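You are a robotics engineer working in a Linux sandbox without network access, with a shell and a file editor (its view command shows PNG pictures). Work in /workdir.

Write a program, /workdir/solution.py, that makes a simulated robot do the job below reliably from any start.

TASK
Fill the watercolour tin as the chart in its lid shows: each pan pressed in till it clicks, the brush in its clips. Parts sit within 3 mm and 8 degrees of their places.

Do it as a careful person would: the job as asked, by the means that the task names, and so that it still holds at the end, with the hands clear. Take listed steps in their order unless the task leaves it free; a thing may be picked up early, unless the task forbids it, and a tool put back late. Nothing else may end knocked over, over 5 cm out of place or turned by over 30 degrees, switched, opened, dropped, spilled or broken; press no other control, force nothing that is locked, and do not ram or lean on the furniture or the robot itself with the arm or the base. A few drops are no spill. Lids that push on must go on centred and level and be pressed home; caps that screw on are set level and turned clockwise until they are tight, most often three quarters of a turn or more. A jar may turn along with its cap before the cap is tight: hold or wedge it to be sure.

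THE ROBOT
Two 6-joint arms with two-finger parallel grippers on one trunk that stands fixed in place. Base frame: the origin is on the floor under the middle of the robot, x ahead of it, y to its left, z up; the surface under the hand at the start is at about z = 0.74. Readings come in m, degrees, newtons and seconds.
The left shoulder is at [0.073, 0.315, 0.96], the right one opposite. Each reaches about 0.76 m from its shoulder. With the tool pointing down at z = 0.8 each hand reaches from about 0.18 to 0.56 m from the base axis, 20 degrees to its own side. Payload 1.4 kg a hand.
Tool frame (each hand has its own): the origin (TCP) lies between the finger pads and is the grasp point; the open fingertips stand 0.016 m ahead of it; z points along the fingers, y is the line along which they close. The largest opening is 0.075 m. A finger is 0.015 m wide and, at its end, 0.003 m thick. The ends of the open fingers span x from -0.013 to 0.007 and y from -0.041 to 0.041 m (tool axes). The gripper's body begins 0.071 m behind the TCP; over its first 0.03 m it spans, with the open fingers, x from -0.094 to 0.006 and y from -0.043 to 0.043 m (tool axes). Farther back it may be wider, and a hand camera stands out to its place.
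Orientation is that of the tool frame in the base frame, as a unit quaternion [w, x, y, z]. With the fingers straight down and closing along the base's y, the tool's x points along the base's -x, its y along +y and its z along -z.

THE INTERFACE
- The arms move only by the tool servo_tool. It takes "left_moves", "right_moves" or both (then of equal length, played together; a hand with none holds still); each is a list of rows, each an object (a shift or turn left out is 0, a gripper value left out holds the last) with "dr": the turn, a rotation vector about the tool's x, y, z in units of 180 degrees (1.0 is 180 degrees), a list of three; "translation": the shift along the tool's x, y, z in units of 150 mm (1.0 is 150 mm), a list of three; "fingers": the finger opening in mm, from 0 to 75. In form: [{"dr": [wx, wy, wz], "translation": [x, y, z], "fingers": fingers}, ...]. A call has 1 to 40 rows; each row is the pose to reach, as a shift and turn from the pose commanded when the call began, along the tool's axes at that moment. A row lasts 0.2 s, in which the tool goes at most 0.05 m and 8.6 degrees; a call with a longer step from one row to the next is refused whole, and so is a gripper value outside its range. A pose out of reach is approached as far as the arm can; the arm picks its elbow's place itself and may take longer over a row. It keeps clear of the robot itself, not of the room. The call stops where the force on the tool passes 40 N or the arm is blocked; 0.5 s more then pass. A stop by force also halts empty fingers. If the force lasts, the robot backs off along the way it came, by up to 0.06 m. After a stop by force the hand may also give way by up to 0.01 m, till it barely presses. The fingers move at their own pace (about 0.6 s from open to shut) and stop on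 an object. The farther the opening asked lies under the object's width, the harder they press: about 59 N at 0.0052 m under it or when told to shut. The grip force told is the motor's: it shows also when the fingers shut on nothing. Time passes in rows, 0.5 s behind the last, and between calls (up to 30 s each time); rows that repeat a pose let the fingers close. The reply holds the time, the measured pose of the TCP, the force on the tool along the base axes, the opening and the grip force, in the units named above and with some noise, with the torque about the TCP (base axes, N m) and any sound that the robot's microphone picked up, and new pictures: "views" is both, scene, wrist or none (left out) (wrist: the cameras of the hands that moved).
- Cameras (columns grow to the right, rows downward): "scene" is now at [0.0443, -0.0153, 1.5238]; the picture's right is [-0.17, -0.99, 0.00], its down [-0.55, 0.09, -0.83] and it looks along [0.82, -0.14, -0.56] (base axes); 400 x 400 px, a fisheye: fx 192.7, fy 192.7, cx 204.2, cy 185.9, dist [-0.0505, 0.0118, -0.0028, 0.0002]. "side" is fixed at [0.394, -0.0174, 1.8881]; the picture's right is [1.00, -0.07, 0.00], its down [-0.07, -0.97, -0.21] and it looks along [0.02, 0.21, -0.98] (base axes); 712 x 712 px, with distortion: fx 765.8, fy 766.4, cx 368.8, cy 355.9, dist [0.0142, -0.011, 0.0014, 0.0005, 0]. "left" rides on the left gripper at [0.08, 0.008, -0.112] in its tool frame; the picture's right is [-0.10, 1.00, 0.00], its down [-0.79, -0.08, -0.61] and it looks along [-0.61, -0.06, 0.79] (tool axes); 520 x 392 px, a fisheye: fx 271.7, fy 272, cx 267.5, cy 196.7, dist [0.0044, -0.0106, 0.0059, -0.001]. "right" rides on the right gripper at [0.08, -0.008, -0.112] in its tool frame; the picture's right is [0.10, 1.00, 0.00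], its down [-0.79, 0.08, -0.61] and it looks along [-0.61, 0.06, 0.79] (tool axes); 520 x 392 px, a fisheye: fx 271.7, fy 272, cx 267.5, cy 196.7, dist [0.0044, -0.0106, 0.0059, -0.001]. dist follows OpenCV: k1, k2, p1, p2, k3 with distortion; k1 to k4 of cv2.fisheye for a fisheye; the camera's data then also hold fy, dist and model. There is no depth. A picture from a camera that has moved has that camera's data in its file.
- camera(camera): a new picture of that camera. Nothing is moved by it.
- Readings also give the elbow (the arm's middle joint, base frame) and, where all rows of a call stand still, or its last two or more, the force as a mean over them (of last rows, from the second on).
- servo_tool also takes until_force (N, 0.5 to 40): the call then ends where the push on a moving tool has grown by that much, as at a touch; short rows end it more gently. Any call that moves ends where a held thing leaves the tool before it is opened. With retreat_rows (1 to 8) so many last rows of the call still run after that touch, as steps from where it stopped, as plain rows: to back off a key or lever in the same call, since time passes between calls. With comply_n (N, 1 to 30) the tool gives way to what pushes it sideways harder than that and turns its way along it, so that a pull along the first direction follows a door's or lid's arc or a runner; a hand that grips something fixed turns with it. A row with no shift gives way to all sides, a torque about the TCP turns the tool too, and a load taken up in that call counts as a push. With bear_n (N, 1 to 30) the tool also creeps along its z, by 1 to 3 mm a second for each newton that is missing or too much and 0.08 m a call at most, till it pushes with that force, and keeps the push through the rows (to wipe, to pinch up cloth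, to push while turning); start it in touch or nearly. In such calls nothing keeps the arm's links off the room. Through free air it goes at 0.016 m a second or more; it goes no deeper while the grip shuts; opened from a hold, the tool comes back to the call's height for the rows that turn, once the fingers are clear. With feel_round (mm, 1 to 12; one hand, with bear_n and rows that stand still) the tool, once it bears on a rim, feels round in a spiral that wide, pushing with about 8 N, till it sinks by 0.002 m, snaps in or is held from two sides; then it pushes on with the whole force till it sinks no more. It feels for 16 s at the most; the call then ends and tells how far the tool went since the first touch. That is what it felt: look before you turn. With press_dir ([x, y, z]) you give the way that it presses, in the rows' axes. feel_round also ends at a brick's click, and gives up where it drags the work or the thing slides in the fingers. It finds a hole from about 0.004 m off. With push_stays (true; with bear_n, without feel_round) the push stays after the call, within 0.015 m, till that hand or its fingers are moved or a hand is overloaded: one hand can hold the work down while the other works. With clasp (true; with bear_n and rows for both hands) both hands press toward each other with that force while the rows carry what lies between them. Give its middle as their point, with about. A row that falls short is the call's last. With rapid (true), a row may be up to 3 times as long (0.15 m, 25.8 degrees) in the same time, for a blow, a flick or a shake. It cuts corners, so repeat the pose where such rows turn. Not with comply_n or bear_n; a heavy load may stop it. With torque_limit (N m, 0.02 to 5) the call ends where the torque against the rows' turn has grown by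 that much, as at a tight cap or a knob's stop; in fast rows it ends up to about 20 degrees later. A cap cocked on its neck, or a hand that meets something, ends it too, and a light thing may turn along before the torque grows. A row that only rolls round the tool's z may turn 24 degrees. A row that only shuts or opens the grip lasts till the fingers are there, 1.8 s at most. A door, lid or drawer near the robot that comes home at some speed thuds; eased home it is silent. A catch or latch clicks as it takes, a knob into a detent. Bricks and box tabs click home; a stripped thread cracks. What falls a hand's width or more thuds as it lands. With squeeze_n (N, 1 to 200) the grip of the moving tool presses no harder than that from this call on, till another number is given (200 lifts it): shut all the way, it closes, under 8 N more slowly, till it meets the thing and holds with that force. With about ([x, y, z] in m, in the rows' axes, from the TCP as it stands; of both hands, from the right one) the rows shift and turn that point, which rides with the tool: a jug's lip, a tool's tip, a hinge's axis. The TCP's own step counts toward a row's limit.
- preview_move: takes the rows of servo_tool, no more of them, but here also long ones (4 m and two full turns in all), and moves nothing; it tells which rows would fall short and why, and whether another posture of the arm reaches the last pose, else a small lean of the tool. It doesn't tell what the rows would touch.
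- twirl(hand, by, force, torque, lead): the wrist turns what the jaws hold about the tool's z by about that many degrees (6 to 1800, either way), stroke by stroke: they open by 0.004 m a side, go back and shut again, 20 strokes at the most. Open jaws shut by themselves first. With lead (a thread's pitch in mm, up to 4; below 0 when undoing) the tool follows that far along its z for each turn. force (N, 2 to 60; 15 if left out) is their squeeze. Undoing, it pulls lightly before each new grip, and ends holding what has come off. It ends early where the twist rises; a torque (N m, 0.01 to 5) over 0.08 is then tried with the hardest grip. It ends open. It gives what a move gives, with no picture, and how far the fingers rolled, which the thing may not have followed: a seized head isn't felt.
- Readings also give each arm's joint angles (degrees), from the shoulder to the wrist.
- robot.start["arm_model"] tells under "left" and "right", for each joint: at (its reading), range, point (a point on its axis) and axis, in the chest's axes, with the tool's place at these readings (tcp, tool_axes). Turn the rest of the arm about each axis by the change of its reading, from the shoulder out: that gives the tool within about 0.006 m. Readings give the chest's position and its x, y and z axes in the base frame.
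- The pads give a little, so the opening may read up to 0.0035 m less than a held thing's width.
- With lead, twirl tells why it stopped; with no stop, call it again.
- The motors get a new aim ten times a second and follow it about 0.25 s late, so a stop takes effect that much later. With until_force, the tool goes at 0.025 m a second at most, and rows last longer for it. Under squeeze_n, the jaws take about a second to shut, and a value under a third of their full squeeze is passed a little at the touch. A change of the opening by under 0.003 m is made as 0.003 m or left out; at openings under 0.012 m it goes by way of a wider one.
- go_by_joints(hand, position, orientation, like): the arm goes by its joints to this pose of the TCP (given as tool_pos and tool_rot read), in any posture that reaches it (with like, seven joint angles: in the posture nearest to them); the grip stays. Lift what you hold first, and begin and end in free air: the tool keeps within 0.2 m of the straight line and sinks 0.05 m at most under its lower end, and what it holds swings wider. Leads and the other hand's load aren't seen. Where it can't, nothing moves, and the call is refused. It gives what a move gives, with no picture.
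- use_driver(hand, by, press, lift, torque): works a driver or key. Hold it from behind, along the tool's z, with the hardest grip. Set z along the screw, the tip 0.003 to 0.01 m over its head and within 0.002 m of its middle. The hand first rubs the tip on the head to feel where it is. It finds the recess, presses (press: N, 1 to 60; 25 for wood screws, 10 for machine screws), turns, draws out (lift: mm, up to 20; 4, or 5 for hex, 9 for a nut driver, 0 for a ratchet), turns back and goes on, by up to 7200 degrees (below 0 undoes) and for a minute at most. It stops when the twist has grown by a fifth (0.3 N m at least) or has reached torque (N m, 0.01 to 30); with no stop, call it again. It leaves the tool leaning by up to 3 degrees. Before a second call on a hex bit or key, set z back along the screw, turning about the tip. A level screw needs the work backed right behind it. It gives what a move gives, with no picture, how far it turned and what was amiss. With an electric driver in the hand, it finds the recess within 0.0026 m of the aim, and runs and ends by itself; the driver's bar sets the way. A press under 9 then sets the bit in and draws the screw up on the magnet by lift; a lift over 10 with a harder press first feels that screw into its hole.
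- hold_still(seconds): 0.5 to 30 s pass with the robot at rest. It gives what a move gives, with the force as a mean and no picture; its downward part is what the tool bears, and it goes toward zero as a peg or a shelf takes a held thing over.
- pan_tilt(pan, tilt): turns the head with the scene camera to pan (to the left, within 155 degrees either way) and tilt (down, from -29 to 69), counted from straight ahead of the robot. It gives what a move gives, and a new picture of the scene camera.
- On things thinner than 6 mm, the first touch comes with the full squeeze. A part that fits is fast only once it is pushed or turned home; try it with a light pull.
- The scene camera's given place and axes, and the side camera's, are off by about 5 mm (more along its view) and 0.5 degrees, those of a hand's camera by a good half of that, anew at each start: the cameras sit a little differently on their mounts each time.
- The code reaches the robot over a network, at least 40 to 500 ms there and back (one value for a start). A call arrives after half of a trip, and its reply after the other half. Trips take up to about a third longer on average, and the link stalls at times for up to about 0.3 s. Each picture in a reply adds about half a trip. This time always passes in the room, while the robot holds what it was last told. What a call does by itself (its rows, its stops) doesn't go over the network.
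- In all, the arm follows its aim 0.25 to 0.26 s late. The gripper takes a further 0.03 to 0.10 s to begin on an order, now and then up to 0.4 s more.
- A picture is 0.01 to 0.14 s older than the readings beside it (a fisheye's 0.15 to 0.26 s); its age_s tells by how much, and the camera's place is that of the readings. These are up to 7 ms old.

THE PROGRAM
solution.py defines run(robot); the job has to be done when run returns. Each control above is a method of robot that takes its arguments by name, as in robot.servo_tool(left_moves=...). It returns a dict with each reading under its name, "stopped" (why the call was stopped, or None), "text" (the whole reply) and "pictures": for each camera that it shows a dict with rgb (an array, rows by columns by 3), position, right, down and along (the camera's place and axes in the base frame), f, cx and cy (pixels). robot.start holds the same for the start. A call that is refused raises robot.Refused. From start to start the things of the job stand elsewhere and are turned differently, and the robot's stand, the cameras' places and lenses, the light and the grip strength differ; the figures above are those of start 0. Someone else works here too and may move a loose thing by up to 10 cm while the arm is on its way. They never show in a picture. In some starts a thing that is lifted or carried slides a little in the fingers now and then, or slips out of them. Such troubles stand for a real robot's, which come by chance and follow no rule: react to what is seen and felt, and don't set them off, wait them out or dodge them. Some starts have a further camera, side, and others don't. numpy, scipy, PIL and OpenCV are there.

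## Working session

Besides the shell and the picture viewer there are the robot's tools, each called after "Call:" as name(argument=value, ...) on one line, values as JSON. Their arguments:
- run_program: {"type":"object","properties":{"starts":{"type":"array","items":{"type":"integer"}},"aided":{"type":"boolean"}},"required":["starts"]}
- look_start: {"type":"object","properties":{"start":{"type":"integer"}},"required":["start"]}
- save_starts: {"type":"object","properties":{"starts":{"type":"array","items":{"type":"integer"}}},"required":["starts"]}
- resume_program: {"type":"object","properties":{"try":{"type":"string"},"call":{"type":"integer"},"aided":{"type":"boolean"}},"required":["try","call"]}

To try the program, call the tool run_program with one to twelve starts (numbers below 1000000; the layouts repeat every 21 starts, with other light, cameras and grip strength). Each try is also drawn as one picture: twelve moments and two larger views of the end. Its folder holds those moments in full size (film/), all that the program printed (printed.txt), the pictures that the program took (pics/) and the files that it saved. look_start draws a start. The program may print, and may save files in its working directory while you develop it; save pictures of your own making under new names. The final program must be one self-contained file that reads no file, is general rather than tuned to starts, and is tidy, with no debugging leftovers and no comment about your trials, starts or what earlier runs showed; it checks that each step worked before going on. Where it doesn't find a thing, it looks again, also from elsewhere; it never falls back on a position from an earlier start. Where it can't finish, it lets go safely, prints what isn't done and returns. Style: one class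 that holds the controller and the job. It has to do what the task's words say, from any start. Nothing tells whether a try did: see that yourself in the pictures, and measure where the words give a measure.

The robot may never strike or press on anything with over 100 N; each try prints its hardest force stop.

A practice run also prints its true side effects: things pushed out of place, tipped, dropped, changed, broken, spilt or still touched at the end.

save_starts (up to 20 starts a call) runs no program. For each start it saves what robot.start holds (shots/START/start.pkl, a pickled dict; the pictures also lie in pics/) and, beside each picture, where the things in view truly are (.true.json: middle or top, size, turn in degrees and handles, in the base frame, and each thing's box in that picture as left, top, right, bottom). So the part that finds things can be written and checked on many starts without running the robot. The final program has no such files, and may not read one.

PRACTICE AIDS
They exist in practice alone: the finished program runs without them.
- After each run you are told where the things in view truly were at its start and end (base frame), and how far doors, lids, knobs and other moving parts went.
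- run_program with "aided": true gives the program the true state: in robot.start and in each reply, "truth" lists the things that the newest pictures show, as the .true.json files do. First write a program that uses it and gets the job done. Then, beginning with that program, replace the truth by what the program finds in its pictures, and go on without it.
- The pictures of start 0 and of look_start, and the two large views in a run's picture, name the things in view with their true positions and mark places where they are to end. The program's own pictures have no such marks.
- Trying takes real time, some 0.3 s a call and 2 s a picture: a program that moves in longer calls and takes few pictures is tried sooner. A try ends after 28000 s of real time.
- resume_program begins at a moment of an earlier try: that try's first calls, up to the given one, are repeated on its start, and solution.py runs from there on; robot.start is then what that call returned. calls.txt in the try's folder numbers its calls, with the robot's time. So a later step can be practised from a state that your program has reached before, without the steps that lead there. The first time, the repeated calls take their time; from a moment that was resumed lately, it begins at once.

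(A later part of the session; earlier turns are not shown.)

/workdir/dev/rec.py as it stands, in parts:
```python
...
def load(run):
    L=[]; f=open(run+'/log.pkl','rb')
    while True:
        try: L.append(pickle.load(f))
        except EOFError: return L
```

```bash
cd /workdir/dev; for f in collect.py rec.py fake.py data.py t4.py t6.py he2.py exp1.py h.py; do echo "#### $f"; cat $f; done
```

```text
#### collect.py
from p1 import *
np.set_printoptions(suppress=True,linewidth=220,precision=2)
JJ=[0,1,3,4,5,6]
class G:
    def __init__(s,r):
        s.r=r; s.last=r.start; s.base={h:shift(np.add(SHOULDER[h],(0,0,.96))) for h in SHOULDER}; s.qc={}; s.tag=''
        s.lag={h:np.radians([[-.5,-1.5,-1.2,-1.3,-1.,-.85],[.5,1.5,.9,1.1,.9,.85]]) for h in SHOULDER}
        r.hook=lambda:dict(qc={h:v.copy() for h,v in s.qc.items()},tag=s.tag)
    def q(s,h): return np.radians((np.array(s.last[h+'_joint angles'])[JJ]-JOINT_ZERO)*JOINT_SIGN[h])
    def home(s,h,q):
        T=forward(s.base[h],q); s.qc[h]=q.copy(); o=Rotation.from_matrix(T[:3,:3]).as_quat()
        s.last=s.r.go_by_joints(hand=h,position=place(T).tolist(),orientation=np.roll(o,1).tolist())
    def rows(s,h,qs,fingers=None,**kw):
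        Q=[s.qc[h]]
        for q in qs:
            a=Q[-1]; T=forward(s.base[h],np.linspace(a,q,9)); d=untwist(inverse(T[:-1])@T[1:])
            n=int(8*max(norm(d[:,3:]).max()/.046,norm(d[:,:3]).max()/DEG/8))+1; Q+=list(np.linspace(a,q,n+1)[1:])
        Q=np.array(Q)
        for i in range(0,len(Q)-1,40):
            T=forward(s.base[h],Q[i:i+41]); d=untwist(inverse(T[0])@T[1:]); end=i+41>=len(Q)
            rows=[dict(dr=(x[:3]/np.pi).tolist(),translation=(x[3:]/.15).tolist(),**({} if fingers is None else dict(fingers=fingers))) for x in d]
            s.qc[h]=Q[i:i+41][-1]; s.last=s.r.servo_tool(**{h+'_moves':rows},**(kw if end else {}))
            assert not s.last['stopped'],s.last['stopped']
    def up(s,h,q):
        Q=q-np.outer(np.arange(60)*DEG,np.eye(6)[1]); B=hand_balls(.05)
        return Q[np.argmax((apply(forward(s.base[h],Q),B[:,:3])[...,2]-B[:,3]).min(1)>SAFE_HEIGHT)]
    def travel(s,h,q,**kw):
        a=s.q(h); ua,ub=s.up(h,a),s.up(h,q); path=[a]+[s.up(h,x) for x in np.linspace(ua,ub,5)]+[q]; out=[]; lag=s.qc[h]-a
        for u,v in zip(path,path[1:]):
            if abs(u-v).max()<1e-6: continue
            lag=np.where(abs(v-u)>.2*DEG,s.lag[h][(v>u).astype(int),np.arange(6)],lag); out.append(v+lag)
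        s.rows(h,out+out[-1:]*2,**kw)
    def step(s,h,qt,n,**kw):
        q=s.q(h); e=qt-q; L=s.lag[h]; lag=np.where(abs(e)>.05*DEG,L[(e>0).astype(int),np.arange(6)],L.mean(0))
        s.rows(h,list(np.linspace(q,qt,n+1)[1:]+lag)+[qt+lag]*2,**kw)
def run(robot):
    g=G(robot); rng=np.random.default_rng(int(abs(robot.start['right_tool_pos'][1])*1e4))
    park={h:np.radians([s*42,5,12,-17,0,0]) for h,s in(('left',1),('right',-1))}
    for h in park:
        g.home(h,g.q(h)); g.travel(h,park[h],fingers=75)
    g.tag='scene'; g.last=robot.pan_tilt(pan=0,tilt=62); T={t['name']:t for t in robot.start['truth']+g.last['truth']}
    pose=lambda t:shift(t['centre'])@spin(2,t['yaw']*DEG)
    tin=pose(T['watercolour tin']); tin[2,3]=TABLE
    boxes=tin_boxes(tin)+[(shift((.5,0,.667)),np.array([1,1,.1])),(shift((.85,0,.75)),np.array([.2,1,.1]))]
    pans=[t for n,t in T.items() if n.endswith(' pan')]
    for h,sg in(('left',1),('right',-1)):
        def view(make,tag,gap=42,margin=.018):
            for _ in range(300):
                q,m=backward(g.base[h],make())
                if m>6*DEG and clearance(forward(g.base[h],np.linspace(q,g.up(h,q),8)),hand_balls(gap*1e-3),boxes).min()>margin:
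                    g.tag=tag; g.travel(h,q,fingers=gap,views='wrist'); return q
        def tool(p,yaw,pitch): return shift(p)@spin(2,yaw)@DOWN@spin(1,-pitch*DEG)
        U=rng.uniform
        q=view(lambda:tool((.36,sg*.36,.87),0,10),'finger',75)
        for gap in(20,45): g.rows(h,[g.qc[h]]*4,fingers=gap,views='wrist')
        mine=[t for t in pans if t['centre'][1]*sg>tin[1,3]*sg]; mid=np.mean([t['centre'] for t in mine],0)
        def look(at,d):
            R=tool((0,0,0),U(-2,2),U(-20,25)); return shift(at+R[:3,:3]@[.06*d/.25,0,-1*d]*1+R[:3,:3]@[.03,0,.112])@R
        for k in range(3): view(lambda:look(mid+[U(-.03,.03),U(-.03,.03),0],U(.22,.27)),'survey')
        for t in mine+[T['travel brush']]*(2*(sg<0)):
            q=view(lambda:tool(np.add(t['centre'],(0,0,U(.05,.065))),t['yaw']*DEG+np.pi*rng.integers(2),U(0,35)),'close')
        for k in range(5): view(lambda:look(place(tin)+[U(-.03,.03),U(-.03,.03),0],U(.2,.28)),'tin')
        for k in range(3):
            q=view(lambda:tin@tool((U(-.077,.077),.009,U(.05,.06)),np.pi*rng.integers(2),U(0,35)),'well',30,.012)
            if q is not None:
                g.tag='step'
                for j in range(4): g.step(h,q+U(-1,1,6)*DEG*[.5,.6,.6,1,1,1]*(U(size=6)>.3),1+j%2*2)
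        g.tag='park'; g.travel(h,park[h])
#### rec.py
import pickle,cv2,numpy as np,copy,time
def pack(r):
    r=dict(r); P={}
    for k,p in (r.get('pictures') or {}).items():
        p=dict(p); p['png']=cv2.imencode('.png',p.pop('rgb'),[cv2.IMWRITE_PNG_COMPRESSION,1])[1]; P[k]=p
    r['pictures']=P; return r
def unpack(r):
    r=dict(r); r['pictures']={k:dict(p,rgb=cv2.imdecode(p['png'],1)) for k,p in r['pictures'].items()}; return r
class Rec:
    def __init__(s,robot,strip=False):
        s.r=robot; s.Refused=robot.Refused; s.f=open('log.pkl','wb'); s.n=0; s.strip=strip; s.note={}; s.hook=None
        pickle.dump(('start',{},pack(robot.start),{}),s.f); s.start=robot.start; s.last=robot.start
    def __getattr__(s,name):
        def call(**kw):
            try: r=getattr(s.r,name)(**kw)
            except s.Refused as e:
                pickle.dump((name,kw,{'refused':str(e),'pictures':{}},{}),s.f); s.n+=1; raise
            s.n+=1; s.last=r; pickle.dump((name,kw,pack(r),s.hook() if s.hook else {}),s.f); s.f.flush(); return r
        return call
def load(run):
    L=[]; f=open(run+'/log.pkl','rb')
    while True:
        try: L.append(pickle.load(f))
        except EOFError: return L
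#### fake.py
import sys; sys.path.insert(0,'/workdir/dev')
from p1 import *
import pickle,cam
class Fake:
    Refused=KeyError
    def __init__(s,n):
        s.start=pickle.load(open(f'/workdir/shots/{n}/start.pkl','rb')); s.start['truth']=list(cam.truth(n).values()); s.r=dict(s.start); s.T={}; s.n=0; s.rows=0; s.pics=0
    def set(s,h,T):
        q,m=backward(shift(np.add(SHOULDER[h],(0,0,.96))),T); assert m>0,(np.degrees(q),m)
        s.T[h]=T; s.r={**s.r,h+'_joint angles':np.insert(np.degrees(q)*JOINT_SIGN[h]+JOINT_ZERO,2,0),'stopped':None}
    def go_by_joints(s,hand,position,orientation): s.set(hand,frame(Rotation.from_quat(np.roll(orientation,-1)).as_matrix(),position)); return s.r
    def pan_tilt(s,**k): return s.r
    def servo_tool(s,**k):
        s.n+=1; s.pics+='views' in k
        for h in SHOULDER:
            T=s.T.get(h)
            for w in k.get(h+'_moves',[]):
                N=T@twist(np.r_[np.multiply(w['dr'],np.pi),np.multiply(w['translation'],.15)]); d=untwist(inverse(s.T[h])@N); assert norm(d[:3])<8.6*DEG and norm(d[3:])<.05; s.set(h,N); s.rows+=1
        return s.r
if __name__=='__main__':
    import collect
    for n in (6,7,9,13,15,16,1,20):
        f=Fake(n); collect.run(f); print(n,f.n,f.rows,f.pics)
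#### data.py
import sys,glob; sys.path.insert(0,'/workdir/dev')
from p2 import *
import rec,pickle
np.set_printoptions(suppress=True,linewidth=220,precision=2)
JJ=[0,1,3,4,5,6]; BASE={h:shift(np.add(SHOULDER[h],(0,0,.96))) for h in SHOULDER}
def joints(r,h):
    q=np.radians((np.array(r[h+'_joint angles'])[JJ]-JOINT_ZERO)*JOINT_SIGN[h]); Jv=jacobian(BASE[h],q)
    return q+Jv.T@np.linalg.solve(Jv@Jv.T+np.eye(3)*.25**2,r[h+'_tool_pos']-place(forward(BASE[h],q)))
def given(p):
    U,_,V=np.linalg.svd(np.array([p['right'],p['down'],p['along']],float).T); return frame(U@V,p['position'])
def tinpose(t): return shift([*t['centre'][:2],TABLE])@spin(2,t['yaw']*DEG)
def shots(run,tags=None):
    L=rec.load(run); T={}; out=[]; qp={}
    for i,(n,kw,r,x) in enumerate(L):
        T={**T,**{t['name']:t for t in r.get('truth',[])}}
        for h,p in r['pictures'].items():
            if h=='side' or (tags and x.get('tag') not in tags): continue
            p=dict(p,rgb=cv2.imdecode(p['png'],1)); v=make_view(p,given(p)); v.h=h; v.i=i; v.tag=x.get('tag'); v.T=T; v.r=r; v.run=run; v.pic=p
            if h!='scene':
                v.q=joints(r,h); v.gap=r[h+'_finger_gap']; v.pose=forward(BASE[h],v.q)@CAMERA_MOUNT[h]; cover_hand(v,CAMERA_MOUNT[h],v.gap)
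                v.lag=x['qc'][h]-v.q if h in x.get('qc',{}) else None
            out.append(v)
    return out
def draw(v,pts,col=(0,255,255),im=None,s=1):
    im=cv2.resize(v.rgb,None,fx=s,fy=s,interpolation=cv2.INTER_CUBIC) if im is None else im
    for u in project(v,np.array(pts)): cv2.circle(im,tuple(np.round((u+.5)*s-.5).astype(int).tolist()),0 if s<2 else 1,col,-1)
    return im
def montage(ims,cols,out='dev/m1.png'):
    H=max(i.shape[0] for i in ims);W=max(i.shape[1] for i in ims)
    ims=[cv2.copyMakeBorder(i,0,H-i.shape[0],0,W-i.shape[1],cv2.BORDER_CONSTANT) for i in ims]
    while len(ims)%cols: ims.append(np.zeros_like(ims[0]))
    cv2.imwrite(out,np.vstack([np.hstack(ims[i:i+cols]) for i in range(0,len(ims),cols)])[...,::-1])
RUNS=sorted(glob.glob('/workdir/runs/016_*'))
def calibrated(run,tags=None):
    M=pickle.load(open('/workdir/dev/mounts.pkl','rb')); g,P=pickle.load(open('/workdir/dev/offs.pkl','rb')); V=shots(run,tags)
    for v in V:
        if v.h=='scene': continue
        p=P[run,v.h]; S=np.clip(v.lag/DEG/np.array([.4,1.3,.8,1,.8,.8]),-1,1)
        v.tool=forward(BASE[v.h]@twist(np.r_[p[6:8]*DEG,0,p[8:]*1e-3]),v.q+(p[:6]+g*S)*DEG); v.pose=v.tool@M[run,v.h]
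        v.free=make_view(v.pic,v.pose).free; cover_hand(v,M[run,v.h],v.gap)
    return V
def truepose(t): return shift(t['centre'])@spin(2,t['yaw']*DEG)
#### t4.py
from data import *
from p3 import *
import time,sys
def masktin(v):
    tin=tinpose(v.T['watercolour tin']); C=search_tin(v,1)
    for pose,half in tin_boxes(tin): cover(v,apply(inverse(v.pose)@pose,grid(np.linspace(-1,1,7),(-1,0,1),(-1,1))*(half+.002)),2)
out=[]
for run in [RUNS[int(a)] for a in sys.argv[1]]:
    K=[]
    for v in calibrated(run,('survey','close')):
        t0=time.time(); classify(v); masktin(v)
        F=find_pans(v,lambda p:((p[:,:2]>WORK_AREA[0])&(p[:,:2]<(.645,.5))).all(1)); dt=time.time()-t0
        P={n:t for n,t in v.T.items() if n.endswith(' pan')}; hit=set()
        for f in F:
            n=min(P,key=lambda n:norm(place(f.pose)-P[n]['centre'])); d=place(f.pose)-P[n]['centre']; real=norm(d)<.013
            if real and f.good: hit.add(n)
            out.append(dict(run=run,i=v.i,f=f,real=real,n=n,d=d,t=P[n],dist=norm(place(f.pose)-place(v.pose)),crop=cv2.getRectSubPix(draw(v,apply(f.pose,CORNERS*PAN),s=2),(130,130),tuple((project(v,place(f.pose))*2).tolist()))))
        for f in F:
            if not f.good: continue
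            ray=unit(place(f.pose)-place(v.pose)); k=[k for k in K if norm(np.cross(place(k['pose'])-place(f.pose),ray))<.011 and norm(place(k['pose'])-place(f.pose))<.025]
            if not k: k=[dict(S=[],A=[])]; K+=k
            k=k[0]; k['S'].append(f); k['A'].append(f); k['pose'],S=fuse(k['S']); k['col']=sum(s.colour for s in S); k['P']=P
        miss=[n[:5] for n in P if n not in hit and in_sight(v,project(v,apply(truepose(P[n]),CORNERS*PAN))).all() and norm(place(v.pose)-P[n]['centre'])<.33]
        print(run[-2:],v.i,'%.1fs'%dt,'cands',len(F),'hit',len(hit),'miss',miss)
    for k in K:
        P=k['P']; n=min(P,key=lambda n:norm(place(k['pose'])-P[n]['centre'])); o=np.sort(k['col'])
        print('K',run[-2:],n[:5],len(k['S']),NAMES[k['col'].argmin()][:5],'%.0f'%o[1],np.round((place(k['pose'])-P[n]['centre'])*1e3,1),'tilt %.0f/%d'%(np.degrees(np.arccos(np.clip(k['pose'][2,2],-1,1))),P[n]['tilt']))
for o in out: o['f'].view=None
pickle.dump(out,open('dev/t4_%s.pkl'%sys.argv[1],'wb'))
#### t6.py
from data import *
from p3 import *
import time
for run in RUNS:
    s=''
    for v in calibrated(run,('close','survey','tin')):
        classify(v); tin=tinpose(v.T['watercolour tin'])
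        for pose,half in tin_boxes(tin): cover(v,apply(inverse(v.pose)@pose,grid(np.linspace(-1,1,7),(-1,0,1),(-1,1))*(half+.002)),2)
        B=truepose(v.T['travel brush']); vis=in_sight(v,project(v,apply(B,grid(np.linspace(-.07,.045,15),[0],[0])))).mean()*(norm(place(B)-place(v.pose))<.33)
        f=find_brush(v,lambda p:p[:,0]<.645)
        if f: d=untwist(inverse(B)@f.pose); s+='\n  %s %d vis %.1f sides %d yaw %.1f %s'%(v.h[0],v.i,vis,f.sides,d[2]/DEG,np.round(d[3:]*1e3,1))
        elif vis>.95: s+='\n  MISS %d'%v.i
    print(run[-2:],s)
#### he2.py
from data import *
O=pickle.load(open('dev/an8.pkl','rb')); M=pickle.load(open('dev/mounts.pkl','rb'))
keys=sorted({(o['run'],o['h']) for o in O}); K=np.array([keys.index((o['run'],o['h'])) for o in O])
Q=np.array([o['q'] for o in O]); B=np.array([BASE[o['h']] for o in O]); MM=np.array([M[o['run'],o['h']] for o in O]); REL=np.array([o['rel'] for o in O]); TIN=np.array([o['tin'] for o in O])
LAG=np.array([o['lag'] for o in O]); S=np.clip(LAG/DEG/np.array([.4,1.3,.8,1,.8,.8]),-1,1)
W=np.array([np.linalg.inv(np.linalg.cholesky(np.linalg.inv(o['S'])+np.diag([.2*DEG]*3+[.0006]*3)**2)) for o in O])
def fit(name,ng,psd,model,show=False):
    psd=np.array(psd,float); n=len(psd)
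    def res(x):
        tool=model(x[:ng],x[ng:].reshape(-1,n)[K]); return (W@untwist(inverse(REL)@inverse(tool@MM)@TIN)[...,None])[...,0]
    x=np.zeros(ng+n*len(keys)); pr=np.r_[np.full(ng,10.),np.tile(psd,len(keys))]**-2
    for it in range(6):
        r=res(x); w=np.repeat(1/(1+(r**2).sum(1)/12),6); J=np.stack([(res(x+e*.01)-r).ravel()/.01 for e in np.eye(len(x))],1)
        x-=np.linalg.solve(J.T@(J*w[:,None])+np.diag(pr),J.T@(w*r.ravel())+pr*x)
    r=res(x); mod=model(x[:ng],x[ng:].reshape(-1,n)[K]); true=TIN@inverse(REL)@inverse(MM)
    E=np.c_[untwist(true@inverse(mod))[:,:3]/DEG,(place(true)-place(mod))*1e3]
    print(name,'cost %.0f + %.0f'%((12*np.log1p((r**2).sum(1)/12)).sum(),(pr*x*x).sum()),'rms',E.std(0),'med',np.median(abs(E),0),'\n g',x[:ng],'\n psd',x[ng:].reshape(-1,n).std(0))
    if show:
        print(x[ng:].reshape(-1,n))
        for i in np.argsort(-norm(r))[:10]: print(O[i]['run'][-2:],O[i]['h'][0],O[i]['i'],O[i]['tag'],O[i]['count'],'%.2f'%O[i]['share'],'%.1f'%norm(r[i]),E[i])
    return x[:ng],x[ng:].reshape(-1,n)
G=np.c_[np.sin(Q[:,1]),np.cos(Q[:,1]+Q[:,2]-.24),np.sin(Q[:,1:4].sum(1)),np.sin(Q[:,4])]
fit('offs',0,[1.3]*6,lambda g,p:forward(B,Q+p*DEG))
fit('play',6,[1.3]*6,lambda g,p:forward(B,Q+(p+g*S)*DEG))
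def grav(g): return np.c_[0*G[:,0],g[...,0]*G[:,0]+g[...,1]*G[:,1],g[...,2]*G[:,1],g[...,3]*G[:,2],g[...,4]*G[:,3],0*G[:,0]]
fit('play+grav',11,[1.3]*6,lambda g,p:forward(B,Q+(p+g[:6]*S+grav(g[6:]))*DEG))
fit('play+scale',6,[1.3]*6+[1]*6,lambda g,p:forward(B,Q+(p[:,:6]+g[:6]*S+p[:,6:]*Q)*DEG))
fit('play+base',6,[1.3]*6+[.5,.5,3,3,3],lambda g,p:forward(B@twist(np.c_[p[:,6:8]*DEG,0*p[:,0],p[:,8:]*1e-3]),Q+(p[:,:6]+g[:6]*S)*DEG))
fit('play+tool',6,[1.3]*6+[.5,.5,.5,1,1,1],lambda g,p:forward(B,Q+(p[:,:6]+g[:6]*S)*DEG)@twist(np.c_[p[:,6:9]*DEG,p[:,9:]*1e-3]))
g,P=fit("play+base",6,[.6,.6,.6,1.5,1.5,1.5,.3,.3,8,8,2],lambda g,p:forward(B@twist(np.c_[p[:,6:8]*DEG,0*p[:,0],p[:,8:]*1e-3]),Q+(p[:,:6]+g[:6]*S)*DEG),True)
pickle.dump((g,dict(zip(keys,P))),open('dev/offs.pkl','wb'))
#### exp1.py
from collect import *
def run(robot):
    g=G(robot)
    for h,sg in(('left',1),('right',-1)):
        g.home(h,g.q(h)); 
        p=(.33,sg*.3,.80) if h=='left' else (.5,-.33,.80)
        q,m=backward(g.base[h],shift(p)@DOWN@spin(1,-15*DEG)); g.tag='go'; g.travel(h,q,fingers=40)
        for j,A in enumerate((1.2,2.8,2.2,2.2,2,1.8)):
            g.tag='loop%d'%j
            c=g.q(h)+g.lag[h].mean(0); g.rows(h,list(np.linspace(g.qc[h],c,7)[1:])+[c]*2)
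            for a in np.r_[np.linspace(0,A,7)[1:],np.linspace(A,-A,13)[1:],np.linspace(-A,0,4)[1:]]:
                g.rows(h,[c+np.eye(6)[j]*a*DEG]*2)
            g.tag='rev%d'%j
            for n in(1,1,1,3,3,8,8):
                a=A if g.qc[h][j]<=c[j]+1e-6 else -A; t=c+np.eye(6)[j]*a*DEG
                g.rows(h,list(np.linspace(g.qc[h],t,n+1)[1:])+[t]*2)
            g.tag='hold%d'%j; g.rows(h,[g.qc[h]]*20)
#### h.py
import pickle,os,time,sys
from kin import *
class H:
    def __init__(s,robot):
        s.r=robot; s.last=robot.start; s.log=[('start',None,robot.start,None)]
        s.arm={k:Arm(robot.start,k) for k in('left','right')} if 'arm_model' in robot.start else None
        s.cmd={k:s.pose(k) for k in('left','right')}
    def pose(s,h): return np.array(s.last[h+'_tool_pos']),q2R(s.last[h+'_tool_rot'])
    def q(s,h): return np.radians(s.last[h+'_joint angles'])[J]
    def rec(s,name,kw,rep,h=None):
        if 'left_tool_pos' in rep: s.last=rep
        s.log.append((name,kw,rep,dict(s.cmd)))
        return rep
    def save(s,f='log.pkl'): pickle.dump(s.log,open(f,'wb'))
    def show(s,h,tag=''):
        p,R=s.pose(h); c=s.cmd[h]; L=s.last
        snd=[l for l in L['text'].split('\n') if 'sound' in l.lower() or 'hear' in l.lower() or 'click' in l.lower()]
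        print(len(s.log)-1,tag,'t=%.1f'%L['time'],'p',p.round(4),'err',((p-c[0])*1e3).round(1),np.degrees(lg(R@c[1].T)).round(1),'F',L[h+'_contact_force'],'gap',L[h+'_finger_gap'],L[h+'_finger_force'],L['stopped'],snd or '')
    def rows(s,h,poses,fingers=None,**kw):
        p0,R0=s.cmd[h]; rows=[]
        for p,R in poses:
            r={'dr':(lg(R0.T@R)/np.pi).tolist(),'translation':(R0.T@(p-p0)/0.15).tolist()}
            if fingers is not None: r['fingers']=fingers
            rows.append(r)
        kw[h+'_moves']=rows
        rep=s.r.servo_tool(**kw); s.cmd[h]=(np.array(poses[-1][0]),poses[-1][1])
        return s.rec('servo',kw,rep)
    def line(s,h,p,R=None,step=0.03,hold=1,fingers=None,**kw):
        p0,R0=s.cmd[h]; p=np.array(p,float); R=R0 if R is None else R
        w=lg(R@R0.T); n=max(1,int(np.ceil(max(np.linalg.norm(p-p0)/step,np.degrees(np.linalg.norm(w))/7))))
        ps=[(p0+(p-p0)*i/n,rv(w*i/n)@R0) for i in range(1,n+1)]+[(p,R)]*hold
        return s.rows(h,ps,fingers,**kw)
    def go(s,h,p,R,**kw):
        rep=s.r.go_by_joints(hand=h,position=list(map(float,p)),orientation=R2q(R),**kw); s.cmd[h]=(np.array(p,float),R)
        return s.rec('go',kw,rep)
def tool(yaw,pitch=0,roll=0):
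    # pitch>0: fingers point away from the camera side
    return down(np.radians(yaw))@rv([0,-np.radians(pitch),0])@rv([np.radians(roll),0,0])
def _qrows(s,h,qs,fingers=None,**kw):
    a=s.arm[h]; s.qc=getattr(s,'qc',{}); s.qc[h]=np.array(qs[-1])
    rep=s.rows(h,[a.fk(q) for q in qs],fingers,**kw); rep['qc']=np.array(qs); rep['h']=h
    return rep
def _qm(s,h):
    p,R=s.pose(h); return s.arm[h].ik(p,R,s.q(h))[0]
def _qgo(s,h,p,R,**kw):
    a=s.arm[h]; best=None
    u=np.array(p)-a.pt[0]; u=np.array([u[1],-u[0],0]); u/=np.linalg.norm(u)
    for lean in range(0,40,5):
        for r in (-1.5,0,1.5):
            q,e=a.ik(np.array(p,float),rv(u*np.radians(lean))@R,np.r_[s.q(h)[0],1.0,1.0,1.0,1.57,r],100)
            if e<1e-4 and np.minimum(q-a.lim[:,0],a.lim[:,1]-q).min()>.05: best=q
        if best is not None: break
    assert best is not None,('unreachable',p)
    return s.qto(h,best,**kw)
def _qto(s,h,q,hold=1,**kw):
    q0=s.qc[h]; n=max(1,int(np.ceil(np.degrees(np.abs(q-q0)@np.array([1,1,1,1,1,1.]))/8)))
    while n>38:
        s.qrows(h,[q0+(q-q0)*i/n for i in range(1,31)]); q0=s.qc[h]; n-=30
    return s.qrows(h,[q0+(q-q0)*i/n for i in range(1,n+1)]+[q]*hold,**kw)
def _home(s,h,p,R):
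    s.go(h,p,R); s.qc=getattr(s,'qc',{}); s.qc[h]=s.arm[h].ik(np.array(p,float),R,s.q(h))[0]
def _sq(s,h,tag=''):
    L=s.last
    print(len(s.log)-1,tag,'t=%.1f'%L['time'],'q-qc',np.degrees(s.qm(h)-s.qc[h]).round(2),'dp',((s.pose(h)[0]-s.cmd[h][0])*1e3).round(1),'F',L[h+'_contact_force'],L['stopped'] or '',[k for k in L if 'reach' in k or 'sound' in k] or '')
H.qrows=_qrows;H.qm=_qm;H.qgo=_qgo;H.qto=_qto;H.home=_home;H.sq=_sq

class Fake:
    def __init__(s,n):
        s.start=pickle.load(open(f'/workdir/shots/{n}/start.pkl','rb')); s.r=dict(s.start); s.a={k:Arm(s.start,k) for k in('left','right')}
    def set(s,h,p,R):
        q,e=s.a[h].ik(p,R,np.radians(s.r[h+'_joint angles'])[J],100); assert e<1e-3,(p,e)
        s.r={**s.r,h+'_tool_pos':p,h+'_tool_rot':R2q(R),h+'_joint angles':np.degrees(np.insert(q,2,0))}
    def go_by_joints(s,hand,position,orientation): s.set(hand,np.array(position),q2R(orientation)); return dict(s.r)
    def servo_tool(s,**k):
        for h in('left','right'):
            p,R=np.array(s.r[h+'_tool_pos']),q2R(s.r[h+'_tool_rot'])
            for w in k.get(h+'_moves',[]): s.set(h,p+R@w['translation']*.15,R@rv(np.array(w['dr'])*np.pi))
        return dict(s.r)
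```

View /workdir/start0/pics/000_side.png

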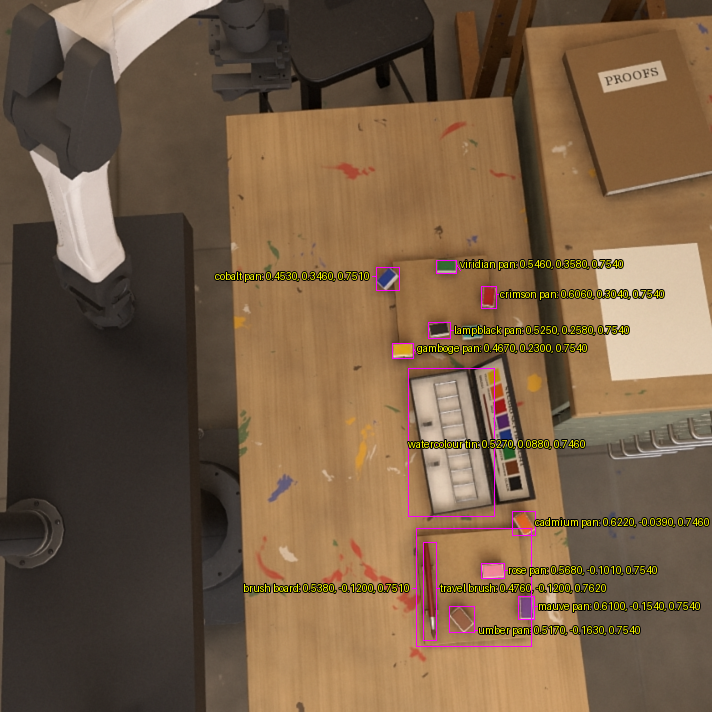

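```bash
cd /workdir; cat dev/c2.py dev/cam.py; ls shots runs; cat shots/0/pics/*side.true.json | head -60
```

```text
import pickle
from k2 import *
from kin import lg,q2R,R2q,J
np.set_printoptions(suppress=True,linewidth=220,precision=2)
SIGN={'left':np.array([-1,1,1,1,1,1]),'right':np.array([1,1,1,1,-1,-1])}; ZERO=np.array([0,0,90,90,90,0])
def jac(base,q):
    Q=q+np.vstack([np.zeros(6),1e-5*np.eye(6)]); p,R=fk(base,Q)
    return np.vstack([(p[1:]-p[0]).T,Rotation.from_matrix(R[1:]@R[0].T).as_rotvec().T])/1e-5
def tool(yaw,pitch=0): return about(2,yaw*DEG)@FLIP@about(1,-pitch*DEG)
class C:
    def __init__(s,r):
        s.r=r; s.last=r.start; s.log=[('start',None,r.start)]; s.qc={}; s.qt={}
        s.lag={h:np.radians([[-.5,-1.7,-1.5,-1.3,-1.1,-.8],[.5,1.2,.8,1.3,1.1,.8]]) for h in BASE}
    def rec(s,n,kw,rep):
        if 'left_tool_pos' in rep: s.last=rep
        rep['qc']={h:v.copy() for h,v in s.qc.items()}
        s.log.append((n,kw,rep)); return rep
    def save(s): pickle.dump(s.log,open('log.pkl','wb'))
    def q(s,h):
        q=np.radians((np.array(s.last[h+'_joint angles'])[J]-ZERO)*SIGN[h]); Jv=jac(BASE[h],q)[:3]
        return q+Jv.T@np.linalg.solve(Jv@Jv.T+np.eye(3)*.25**2,s.last[h+'_tool_pos']-fk(BASE[h],q)[0])
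    def pose(s,h): return fk(BASE[h],s.q(h))
    def home(s,h,p,R):
        s.qc[h]=ik(BASE[h],np.array(p,float),R)[0]; s.qt[h]=s.qc[h].copy()
        return s.rec('go',{},s.r.go_by_joints(hand=h,position=list(map(float,p)),orientation=R2q(R)))
    def rows(s,h,qs,fingers=None,**kw):
        Q=[s.qc[h]]
        for q in qs:
            a=Q[-1]; (p0,p1),(R0,R1)=fk(BASE[h],np.array([a,q])); n=int(max(np.linalg.norm(p1-p0)/.043,np.linalg.norm(lg(R0.T@R1))/DEG/7.6))+1
            Q+=[a+(q-a)*i/n for i in range(1,n+1)]
        p0,R0=fk(BASE[h],s.qc[h]); P,R=fk(BASE[h],np.array(Q[1:])); rows=[]
        for p,r in zip(P,R):
            rows.append({'dr':(lg(R0.T@r)/np.pi).tolist(),'translation':(R0.T@(p-p0)/.15).tolist()})
            if fingers is not None: rows[-1]['fingers']=fingers
        kw[h+'_moves']=rows; s.qc[h]=np.array(qs[-1])
        return s.rec('servo',kw,s.r.servo_tool(**kw))
    def step(s,h,qt,tol=.1,hold=2,per=6,**kw):
        q=s.q(h); e=qt-q; mv=abs(e)>tol*DEG; L=s.lag[h]; up=(e>0).astype(int); lag=L[up,np.arange(6)]
        qc=np.where(mv,qt+lag,np.clip(s.qc[h],q+L[0]*.7+L[1]*.3,q+L[0]*.3+L[1]*.7)); q0=np.where(mv,q+lag,qc)
        n=int(np.clip(np.ceil(np.abs(e).sum()/DEG/per),1,36))
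        rep=s.rows(h,[s.qc[h]]*0+([q0] if n>1 else [])+[q0+(qc-q0)*i/n for i in range(1,n+1)]+[qc]*hold,**kw); s.qt[h]=qt
        q1=s.q(h)
        for j in range(6):
            if mv[j]:
                if abs(q1[j]-q[j])>.15*DEG: L[up[j],j]=qc[j]-q1[j]
                else: L[up[j],j]+=np.sign(e[j])*.08*DEG
        return rep
    def goto(s,h,p,R,it=1,tol=.12,say=True,**kw):
        qt,m=ik(BASE[h],np.array(p,float),R); assert m>0,(p,m)
        for i in range(it):
            s.step(h,qt,tol,**kw)
            if say: s.say(h)
            if abs(s.q(h)-qt).max()<tol*DEG*1.2: break
    def say(s,h,tag=''):
        L=s.last; print(len(s.log)-1,tag,'t%.0f'%L['time'],'e',(s.q(h)-s.qt[h])/DEG,'dp',(s.pose(h)[0]-fk(BASE[h],s.qt[h])[0])*1e3,'lag',(s.qc[h]-s.q(h))/DEG,'F',L[h+'_contact_force'],L['stopped'] or '')
    def true(s,name):
        T=s.last['truth']; T=T['things'] if isinstance(T,dict) else T
        return next((t for t in T if t['name']==name),None)
import numpy as np,cv2,json,glob,pickle
from kin import *
class Cam:
    def __init__(s,p):
        s.rgb=p['rgb']; s.pos=np.array(p['position'],float)
        U,_,V=np.linalg.svd(np.array([p['right'],p['down'],p['along']],float).T); s.R=U@V
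        s.f=np.array([p['f'],p.get('fy',p['f'])]); s.c=np.array([p['cx'],p['cy']]); s.k=np.array(p.get('dist',[0]*5)); s.fish=p.get('model')=='fisheye'
    def pc(s,X):
        r=np.hypot(X[...,0],X[...,1])+1e-12
        if s.fish:
            t=np.arctan2(r,X[...,2]); t2=t*t; k=s.k
            d=t*(1+t2*(k[0]+t2*(k[1]+t2*(k[2]+t2*k[3]))))
            return X[...,:2]*(d/r)[...,None]*s.f+s.c
        x=X[...,0]/X[...,2];y=X[...,1]/X[...,2]; r2=x*x+y*y;k=s.k
        a=1+r2*(k[0]+r2*(k[1]+r2*k[4]))
        return np.stack([x*a+2*k[2]*x*y+k[3]*(r2+2*x*x),y*a+k[2]*(r2+2*y*y)+2*k[3]*x*y],-1)*s.f+s.c
    def proj(s,X): return s.pc((np.asarray(X,float)-s.pos)@s.R)
    def rayc(s,uv):
        m=(np.asarray(uv,float)-s.c)/s.f; d=np.hypot(m[...,0],m[...,1])+1e-12; t=d.copy();k=s.k
        for _ in range(8):
            t2=t*t; t=d/(1+t2*(k[0]+t2*(k[1]+t2*(k[2]+t2*k[3]))))
        return np.concatenate([m*(np.sin(t)/d)[...,None],np.cos(t)[...,None]],-1)
    def sample(s,X):
        uv=s.proj(X).astype(np.float32); return cv2.remap(s.rgb,uv[...,0],uv[...,1],cv2.INTER_CUBIC)
def truth(s):
    th={}
    for f in sorted(glob.glob(f'/workdir/shots/{s}/pics/*.true.json')):
        for t in json.load(open(f))['things']: th[t['name']]=t
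    return th
def Rz(a): return rv([0,0,a])
runs:
002_start1
004_start0
005_start21
006_start5
007_start26
008_start26
009_start26
010_start26
011_start26
012_start26
013_start26
014_start26
015_start26
016_start27
016_start28
016_start30
016_start34
016_start36
016_start37
017_start0
017_start21

shots:
0
1
10
100
1000
1001
1002
1003
101
102
103
104
105
106
107
11
12
13
14
15
16
17
18
19
2
20
21
22
26
3
34
4
42
47
5
55
6
7
8
9
{"time_s": 0.0, "things": [{"name": "watercolour tin", "centre": [0.527, 0.088, 0.746], "size": [0.206, 0.092, 0.013], "yaw": -85.0, "tilt": 0, "foot_top_z": [0.74, 0.753], "box": [408, 368, 494, 516]}, {"name": "travel brush", "centre": [0.476, -0.12, 0.762], "size": [0.132, 0.009, 0.009], "yaw": -90.0, "tilt": 2, "foot_top_z": [0.757, 0.767], "box": [423, 542, 436, 640]}, {"name": "gamboge pan", "centre": [0.467, 0.23, 0.754], "size": [0.019, 0.03, 0.012], "yaw": -91.0, "tilt": 0, "foot_top_z": [0.748, 0.76], "box": [392, 343, 413, 358]}, {"name": "cadmium pan", "centre": [0.622, -0.039, 0.746], "size": [0.019, 0.03, 0.012], "yaw": 25.0, "tilt": 0, "foot_top_z": [0.74, 0.752], "box": [512, 511, 535, 535]}, {"name": "crimson pan", "centre": [0.606, 0.304, 0.754], "size": [0.019, 0.03, 0.012], "yaw": 168.0, "tilt": 0, "foot_top_z": [0.748, 0.76], "box": [481, 286, 496, 308]}, {"name": "mauve pan", "centre": [0.61, -0.154, 0.754], "size": [0.019, 0.03, 0.012], "yaw": -4.0, "tilt": 0, "foot_top_z": [0.748, 0.76], "box": [518, 596, 534, 619]}, {"name": "cobalt pan", "centre": [0.453, 0.346, 0.751], "size": [0.019, 0.03, 0.012], "yaw": 128.0, "tilt": 19, "foot_top_z": [0.74, 0.762], "box": [376, 267, 399, 290]}, {"name": "viridian pan", "centre": [0.546, 0.358, 0.754], "size": [0.019, 0.03, 0.012], "yaw": 85.0, "tilt": 0, "foot_top_z": [0.748, 0.76],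 "box": [436, 260, 456, 273]}, {"name": "umber pan", "centre": [0.517, -0.163, 0.754], "size": [0.019, 0.03, 0.012], "yaw": 36.0, "tilt": 0, "foot_top_z": [0.748, 0.76], "box": [449, 606, 474, 632]}, {"name": "lampblack pan", "centre": [0.525, 0.258, 0.754], "size": [0.019, 0.03, 0.012], "yaw": -85.0, "tilt": 0, "foot_top_z": [0.748, 0.76], "box": [428, 322, 450, 338]}, {"name": "brush board", "centre": [0.538, -0.12, 0.751], "size": [0.15, 0.15, 0.023], "yaw": -90.0, "tilt": 0, "foot_top_z": [0.74, 0.763], "box": [416, 528, 531, 646]}, {"name": "rose pan", "centre": [0.568, -0.101, 0.754], "size": [0.019, 0.03, 0.012], "yaw": -90.0, "tilt": 0, "foot_top_z": [0.748, 0.76], "box": [481, 563, 504, 578]}]}
```

```bash
cd /workdir; for r in 011 012 013 014 015; do echo "== $r"; grep -n -i -B3 -A1 "block\|snap" runs/${r}_start26/printed.txt | cut -c1-230 | head -24; done; python3 -c "
import pickle;print(pickle.load(open('dev/offs.pkl','rb'))[0])"
```

```text
== 011
== 012
== 013
== 014
== 015
22-30 8 [514.48  14.87 770.84] [-0.6, -0.2, 13.9] [0.516, 0.021, 0.752] -4.0 0 [0.746, 0.758] [0.439, 0.034] 176.0 {}
23-31 10 [514.36  14.89 770.29] [-1.1, -0.3, 13.2] [0.516, 0.022, 0.752] -4.0 0 [0.746, 0.758] [0.439, 0.034] 176.0 {}
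24-32 12 [513.86  14.91 769.5 ] [-0.9, 0.2, 15.6] [0.516, 0.022, 0.752] -4.0 0 [0.746, 0.758] [0.439, 0.034] 176.0 {}
25:33 15 [513.55  15.26 767.83] [-2.5, 1.1, 18.1] [0.516, 0.022, 0.751] -4.0 0 [0.745, 0.757] [0.439, 0.034] 176.0 {'heard': 'snap'}
26-34 18 [513.07  14.89 766.86] [-4.9, 2.2, 21.1] [0.516, 0.022, 0.751] -4.0 0 [0.745, 0.757] [0.44, 0.034] 176.0 {}
[-0.19877083 -0.05253831 -0.02719991 -0.1258877  -0.14611945 -0.09227014]
```

```bash
cd /workdir; for r in 010 011 012 013 014 015; do echo "== $r"; cut -c1-200 runs/${r}_start26/printed.txt | tail -14; done; grep -i -h "block" runs/01*_start26/calls.txt | cut -c1-400 | head
```

```text
== 010
  File "<frozen runpy>", line 88, in _run_code
  File "solution.py", line 12, in run
    r=g.rows(h,[c0]*3,views='wrist'); g.say(h)
  File "/workdir/dev/c2.py", line 32, in rows
    return s.rec('servo',kw,s.r.servo_tool(**kw))
                            ~~~~~~~~~~~~~~^^^^^^
    return self._answer()
           ~~~~~~~~~~~~^^
Refused: row 1 steps farther than a row can; nothing moved
== 011
  File "/workdir/dev/c2.py", line 47, in goto
    s.step(h,qt,tol,**kw)
    ~~~~~~^^^^^^^^^^^^^^^
  File "/workdir/dev/c2.py", line 37, in step
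    rep=s.rows(h,[s.qc[h]]*0+([q0] if n>1 else [])+[q0+(qc-q0)*i/n for i in range(1,n+1)]+[qc]*hold,**kw); s.qt[h]=qt
  File "/workdir/dev/c2.py", line 32, in rows
    return s.rec('servo',kw,s.r.servo_tool(**kw))
                            ~~~~~~~~~~~~~~^^^^^^
    return self._answer()
           ~~~~~~~~~~~~^^
Refused: row 1 steps farther than a row can; nothing moved
== 012
21 (0, 1) 4 [  0.75   0.65 -10.02] [-1.24, 1.97, 9.86] [0.45, 0.025, 0.753] -3.0 3 [0.746, 0.759] [0.44, 0.035] 176.0 {}
30 (0, 2) 3 [ 0.24  0.33 -9.08] [-4.81, 4.47, 7.39] [0.45, 0.025, 0.753] -3.0 3 [0.746, 0.76] [0.44, 0.034] 176.0 {}
38 (0, 3) 2 [-1.01  4.3  -7.18] [1.76, -0.55, 10.06] [0.451, 0.021, 0.755] -3.0 3 [0.749, 0.762] [0.44, 0.034] 176.0 {}
46 (0, -1) 2 [ 0.37 -1.25 -7.78] [0.35, 0.22, 4.72] [0.448, 0.025, 0.754] -3.0 2 [0.748, 0.761] [0.44, 0.034] 176.0 {}
57 (0, -2) 4 [-0.03 -2.18 -9.95] [-2.38, 1.79, 9.87] [0.449, 0.026, 0.753] -4.0 3 [0.746, 0.759] [0.44, 0.034] 176.0 {}
65 (0, -3) 2 [ 1.58 -3.94 -6.8 ] [1.61, -1.16, 9.4] [0.447, 0.027, 0.755] -3.0 2 [0.749, 0.762] [0.44, 0.034] 176.0 {}
74 (1, 0) 2 [ 0.8   0.   -8.77] [1.81, -0.68, 5.85] [0.449, 0.025, 0.753] -3.0 3 [0.746, 0.759] [0.44, 0.034] 176.0 {}
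85 (2, 0) 4 [  1.15  -0.18 -10.01] [-1.86, 1.82, 9.06] [0.449, 0.025, 0.753] -3.0 3 [0.746, 0.759] [0.44, 0.034] 176.0 {}
94 (3, 0) 3 [ 1.32 -0.26 -9.62] [0.59, 0.28, 9.19] [0.449, 0.025, 0.753] -3.0 3 [0.746, 0.76] [0.44, 0.034] 176.0 {}
104 (-1, 0) 3 [-0.62 -1.71 -9.83] [-4.38, 3.51, 8.99] [0.45, 0.025, 0.753] -3.0 2 [0.746, 0.759] [0.44, 0.034] 176.0 {}
112 (-2, 0) 1 [-0.07 -1.86 -7.36] [1.39, -1.72, 2.08] [0.449, 0.026, 0.754] -3.0 2 [0.747, 0.76] [0.44, 0.034] 176.0 {}
120 (-3, 0) 3 [-2.35  0.29 -8.1 ] [-0.89, 1.0, 10.25] [0.452, 0.024, 0.755] -3.0 3 [0.748, 0.761] [0.44, 0.034] 176.0 {}
130 (10, 0) 3 [ 9.85  0.75 -7.96] [-0.29, 0.74, 11.0] [0.441, 0.025, 0.755] -3.0 3 [0.749, 0.762] [0.44, 0.034] 176.0 {}
138 (0, 7) 1 [ 0.4   5.92 -6.86] [0.35, 0.16, 9.47] [0.449, 0.019, 0.755] -3.0 2 [0.749, 0.762] [0.44, 0.034] 176.0 {}
== 013
9 2 [0.4  0.03 6.22] [0.5, -0.2, 7.0] [0.45, 0.026, 0.751] -4.0 1 [0.745, 0.757] [0.44, 0.035] 176.0 {}
10 4 [ 0.17 -0.07  5.68] [-2.3, 2.4, 8.2] [0.45, 0.026, 0.751] -4.0 2 [0.745, 0.758] [0.44, 0.035] 176.0 {}
11 6 [-0.99  0.4   4.86] [0.8, -0.1, 12.9] [0.449, 0.026, 0.752] -4.0 9 [0.745, 0.76] [0.44, 0.035] 176.0 {}
12 8 [-1.51  0.12  4.52] [-0.4, 0.6, 13.7] [0.449, 0.026, 0.752] -4.0 9 [0.745, 0.76] [0.44, 0.035] 176.0 {}
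13 10 [-1.62  0.07  4.06] [1.0, -1.4, 15.5] [0.449, 0.026, 0.752] -4.0 9 [0.745, 0.76] [0.44, 0.035] 176.0 {}
14 12 [-1.68  0.11  3.78] [2.1, -1.2, 17.7] [0.449, 0.026, 0.752] -4.0 10 [0.745, 0.76] [0.44, 0.035] 176.0 {}
15 14 [-1.8   0.48  3.39] [0.8, -0.8, 18.2] [0.449, 0.026, 0.752] -4.0 10 [0.745, 0.76] [0.44, 0.035] 176.0 {}
16 16 [-1.94  0.34  2.77] [-0.2, 0.6, 20.2] [0.449, 0.026, 0.752] -4.0 10 [0.745, 0.76] [0.44, 0.035] 176.0 {}
17 19 [-2.13  0.6   2.12] [-2.7, 1.3, 22.7] [0.449, 0.026, 0.752] -4.0 9 [0.745, 0.76] [0.44, 0.035] 176.0 {}
18 22 [-3.86  1.47  0.2 ] [-0.5, 1.0, 24.6] [0.449, 0.026, 0.752] -4.0 10 [0.745, 0.76] [0.44, 0.035] 176.0 {}
19 25 [-4.07  2.18 -1.07] [-0.4, -0.1, 28.5] [0.449, 0.026, 0.752] -4.0 9 [0.745, 0.76] [0.44, 0.035] 176.0 {}
20 28 [-5.97  2.96 -5.46] [-0.1, -0.1, 29.7] [0.449, 0.026, 0.752] -4.0 10 [0.745, 0.76] [0.44, 0.035] 176.0 {}
21 up [-0.49  6.38 20.57] [-0.4, -0.7, -2.6] [0.45, 0.026, 0.751] -3.0 0 [0.745, 0.757] [0.44, 0.034] 176.0 {}
22 look [32.18 -0.43 27.4 ] [-5.5, 3.8, 0.4] [0.45, 0.026, 0.751] -3.0 0 [0.745, 0.757] [0.44, 0.034] 176.0 {}
== 014
9 1 [-1.65  1.36  7.08] [-1.1, 1.5, 3.8] [0.45, 0.026, 0.751] -4.0 0 [0.745, 0.757] [0.44, 0.035] 176.0 {}
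10 2 [-1.57  1.56  6.8 ] [-2.9, 2.4, 5.4] [0.45, 0.026, 0.751] -4.0 0 [0.745, 0.757] [0.44, 0.035] 176.0 {}
11 3 [-1.79  1.32  6.48] [-2.2, 1.6, 6.8] [0.45, 0.026, 0.751] -4.0 0 [0.745, 0.757] [0.44, 0.035] 176.0 {}
12 4 [-1.83  1.42  6.25] [-2.3, 3.0, 6.6] [0.45, 0.026, 0.751] -4.0 0 [0.745, 0.757] [0.44, 0.035] 176.0 {}
13 6 [-1.9   1.36  5.63] [0.1, 0.1, 9.1] [0.45, 0.026, 0.751] -4.0 0 [0.745, 0.757] [0.44, 0.035] 176.0 {}
14 8 [-2.11  1.31  5.32] [0.4, 0.6, 11.8] [0.45, 0.026, 0.751] -4.0 0 [0.745, 0.757] [0.44, 0.035] 176.0 {}
15 10 [-2.29  1.25  4.78] [-1.3, 1.3, 12.5] [0.45, 0.026, 0.751] -4.0 0 [0.745, 0.757] [0.44, 0.035] 176.0 {}
16 12 [-2.65  1.29  4.19] [-4.4, 3.5, 15.1] [0.45, 0.026, 0.751] -4.0 0 [0.745, 0.757] [0.44, 0.035] 176.0 {}
17 14 [-2.44  1.7   3.9 ] [-1.1, 0.5, 16.5] [0.45, 0.026, 0.751] -4.0 0 [0.745, 0.757] [0.44, 0.035] 176.0 {}
18 16 [-2.68  1.47  3.15] [-2.2, 1.5, 17.6] [0.45, 0.026, 0.751] -4.0 0 [0.745, 0.757] [0.44, 0.035] 176.0 {}
19 19 [-2.84  1.62  2.67] [-2.8, 1.9, 21.9] [0.45, 0.026, 0.751] -4.0 0 [0.745, 0.757] [0.44, 0.034] 176.0 {}
20 22 [-4.05  2.28  1.17] [-0.3, -0.2, 23.4] [0.45, 0.026, 0.751] -4.0 0 [0.745, 0.757] [0.44, 0.034] 176.0 {}
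21 up [-1.81  9.08 18.64] [0.6, -0.3, -2.2] [0.45, 0.025, 0.751] -3.0 0 [0.745, 0.757] [0.44, 0.034] 176.0 {}
22 look [33.29 -2.38 30.21] [-6.6, 3.6, 0.3] [0.45, 0.025, 0.751] -3.0 0 [0.745, 0.757] [0.44, 0.034] 176.0 {}
== 015
24 down [514.5   14.77 773.68] [0.4, -0.2, 2.2] [0.515, 0.022, 0.753] -4.0 0 [0.746, 0.759] [0.439, 0.034] 176.0 {}
25 down [514.49  14.47 773.93] [-0.3, -0.5, 3.1] [0.516, 0.022, 0.752] -4.0 0 [0.746, 0.758] [0.439, 0.034] 176.0 {}
26 down [514.61  14.83 773.07] [-0.7, 0.3, 5.8] [0.516, 0.022, 0.752] -4.0 0 [0.746, 0.758] [0.439, 0.034] 176.0 {}
27 2 [514.62  14.77 772.44] [-3.1, 2.5, 7.2] [0.516, 0.021, 0.752] -4.0 0 [0.746, 0.758] [0.439, 0.034] 176.0 {}
28 4 [514.56  14.7  772.09] [1.3, -1.5, 9.3] [0.516, 0.021, 0.752] -4.0 0 [0.746, 0.758] [0.439, 0.034] 176.0 {}
29 6 [514.7   14.83 771.33] [1.3, -0.1, 12.0] [0.516, 0.021, 0.752] -4.0 0 [0.746, 0.758] [0.439, 0.034] 176.0 {}
30 8 [514.48  14.87 770.84] [-0.6, -0.2, 13.9] [0.516, 0.021, 0.752] -4.0 0 [0.746, 0.758] [0.439, 0.034] 176.0 {}
31 10 [514.36  14.89 770.29] [-1.1, -0.3, 13.2] [0.516, 0.022, 0.752] -4.0 0 [0.746, 0.758] [0.439, 0.034] 176.0 {}
32 12 [513.86  14.91 769.5 ] [-0.9, 0.2, 15.6] [0.516, 0.022, 0.752] -4.0 0 [0.746, 0.758] [0.439, 0.034] 176.0 {}
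33 15 [513.55  15.26 767.83] [-2.5, 1.1, 18.1] [0.516, 0.022, 0.751] -4.0 0 [0.745, 0.757] [0.439, 0.034] 176.0 {'heard': 'snap'}
34 18 [513.07  14.89 766.86] [-4.9, 2.2, 21.1] [0.516, 0.022, 0.751] -4.0 0 [0.745, 0.757] [0.44, 0.034] 176.0 {}
35 21 [511.74  16.09 764.55] [-1.9, 1.2, 25.3] [0.516, 0.022, 0.751] -4.0 0 [0.745, 0.757] [0.44, 0.034] 176.0 {}
37 open [514.61  14.14 773.5 ] [-0.1, 0.0, 0.1] [0.516, 0.022, 0.751] -4.0 0 [0.745, 0.757] [0.44, 0.034] 176.0 {}
38 look [516.4   15.04 799.25] [0.3, -0.8, -2.5] [0.516, 0.022, 0.751] -4.0 0 [0.745, 0.757] [0.44, 0.034] 176.0 {}
```

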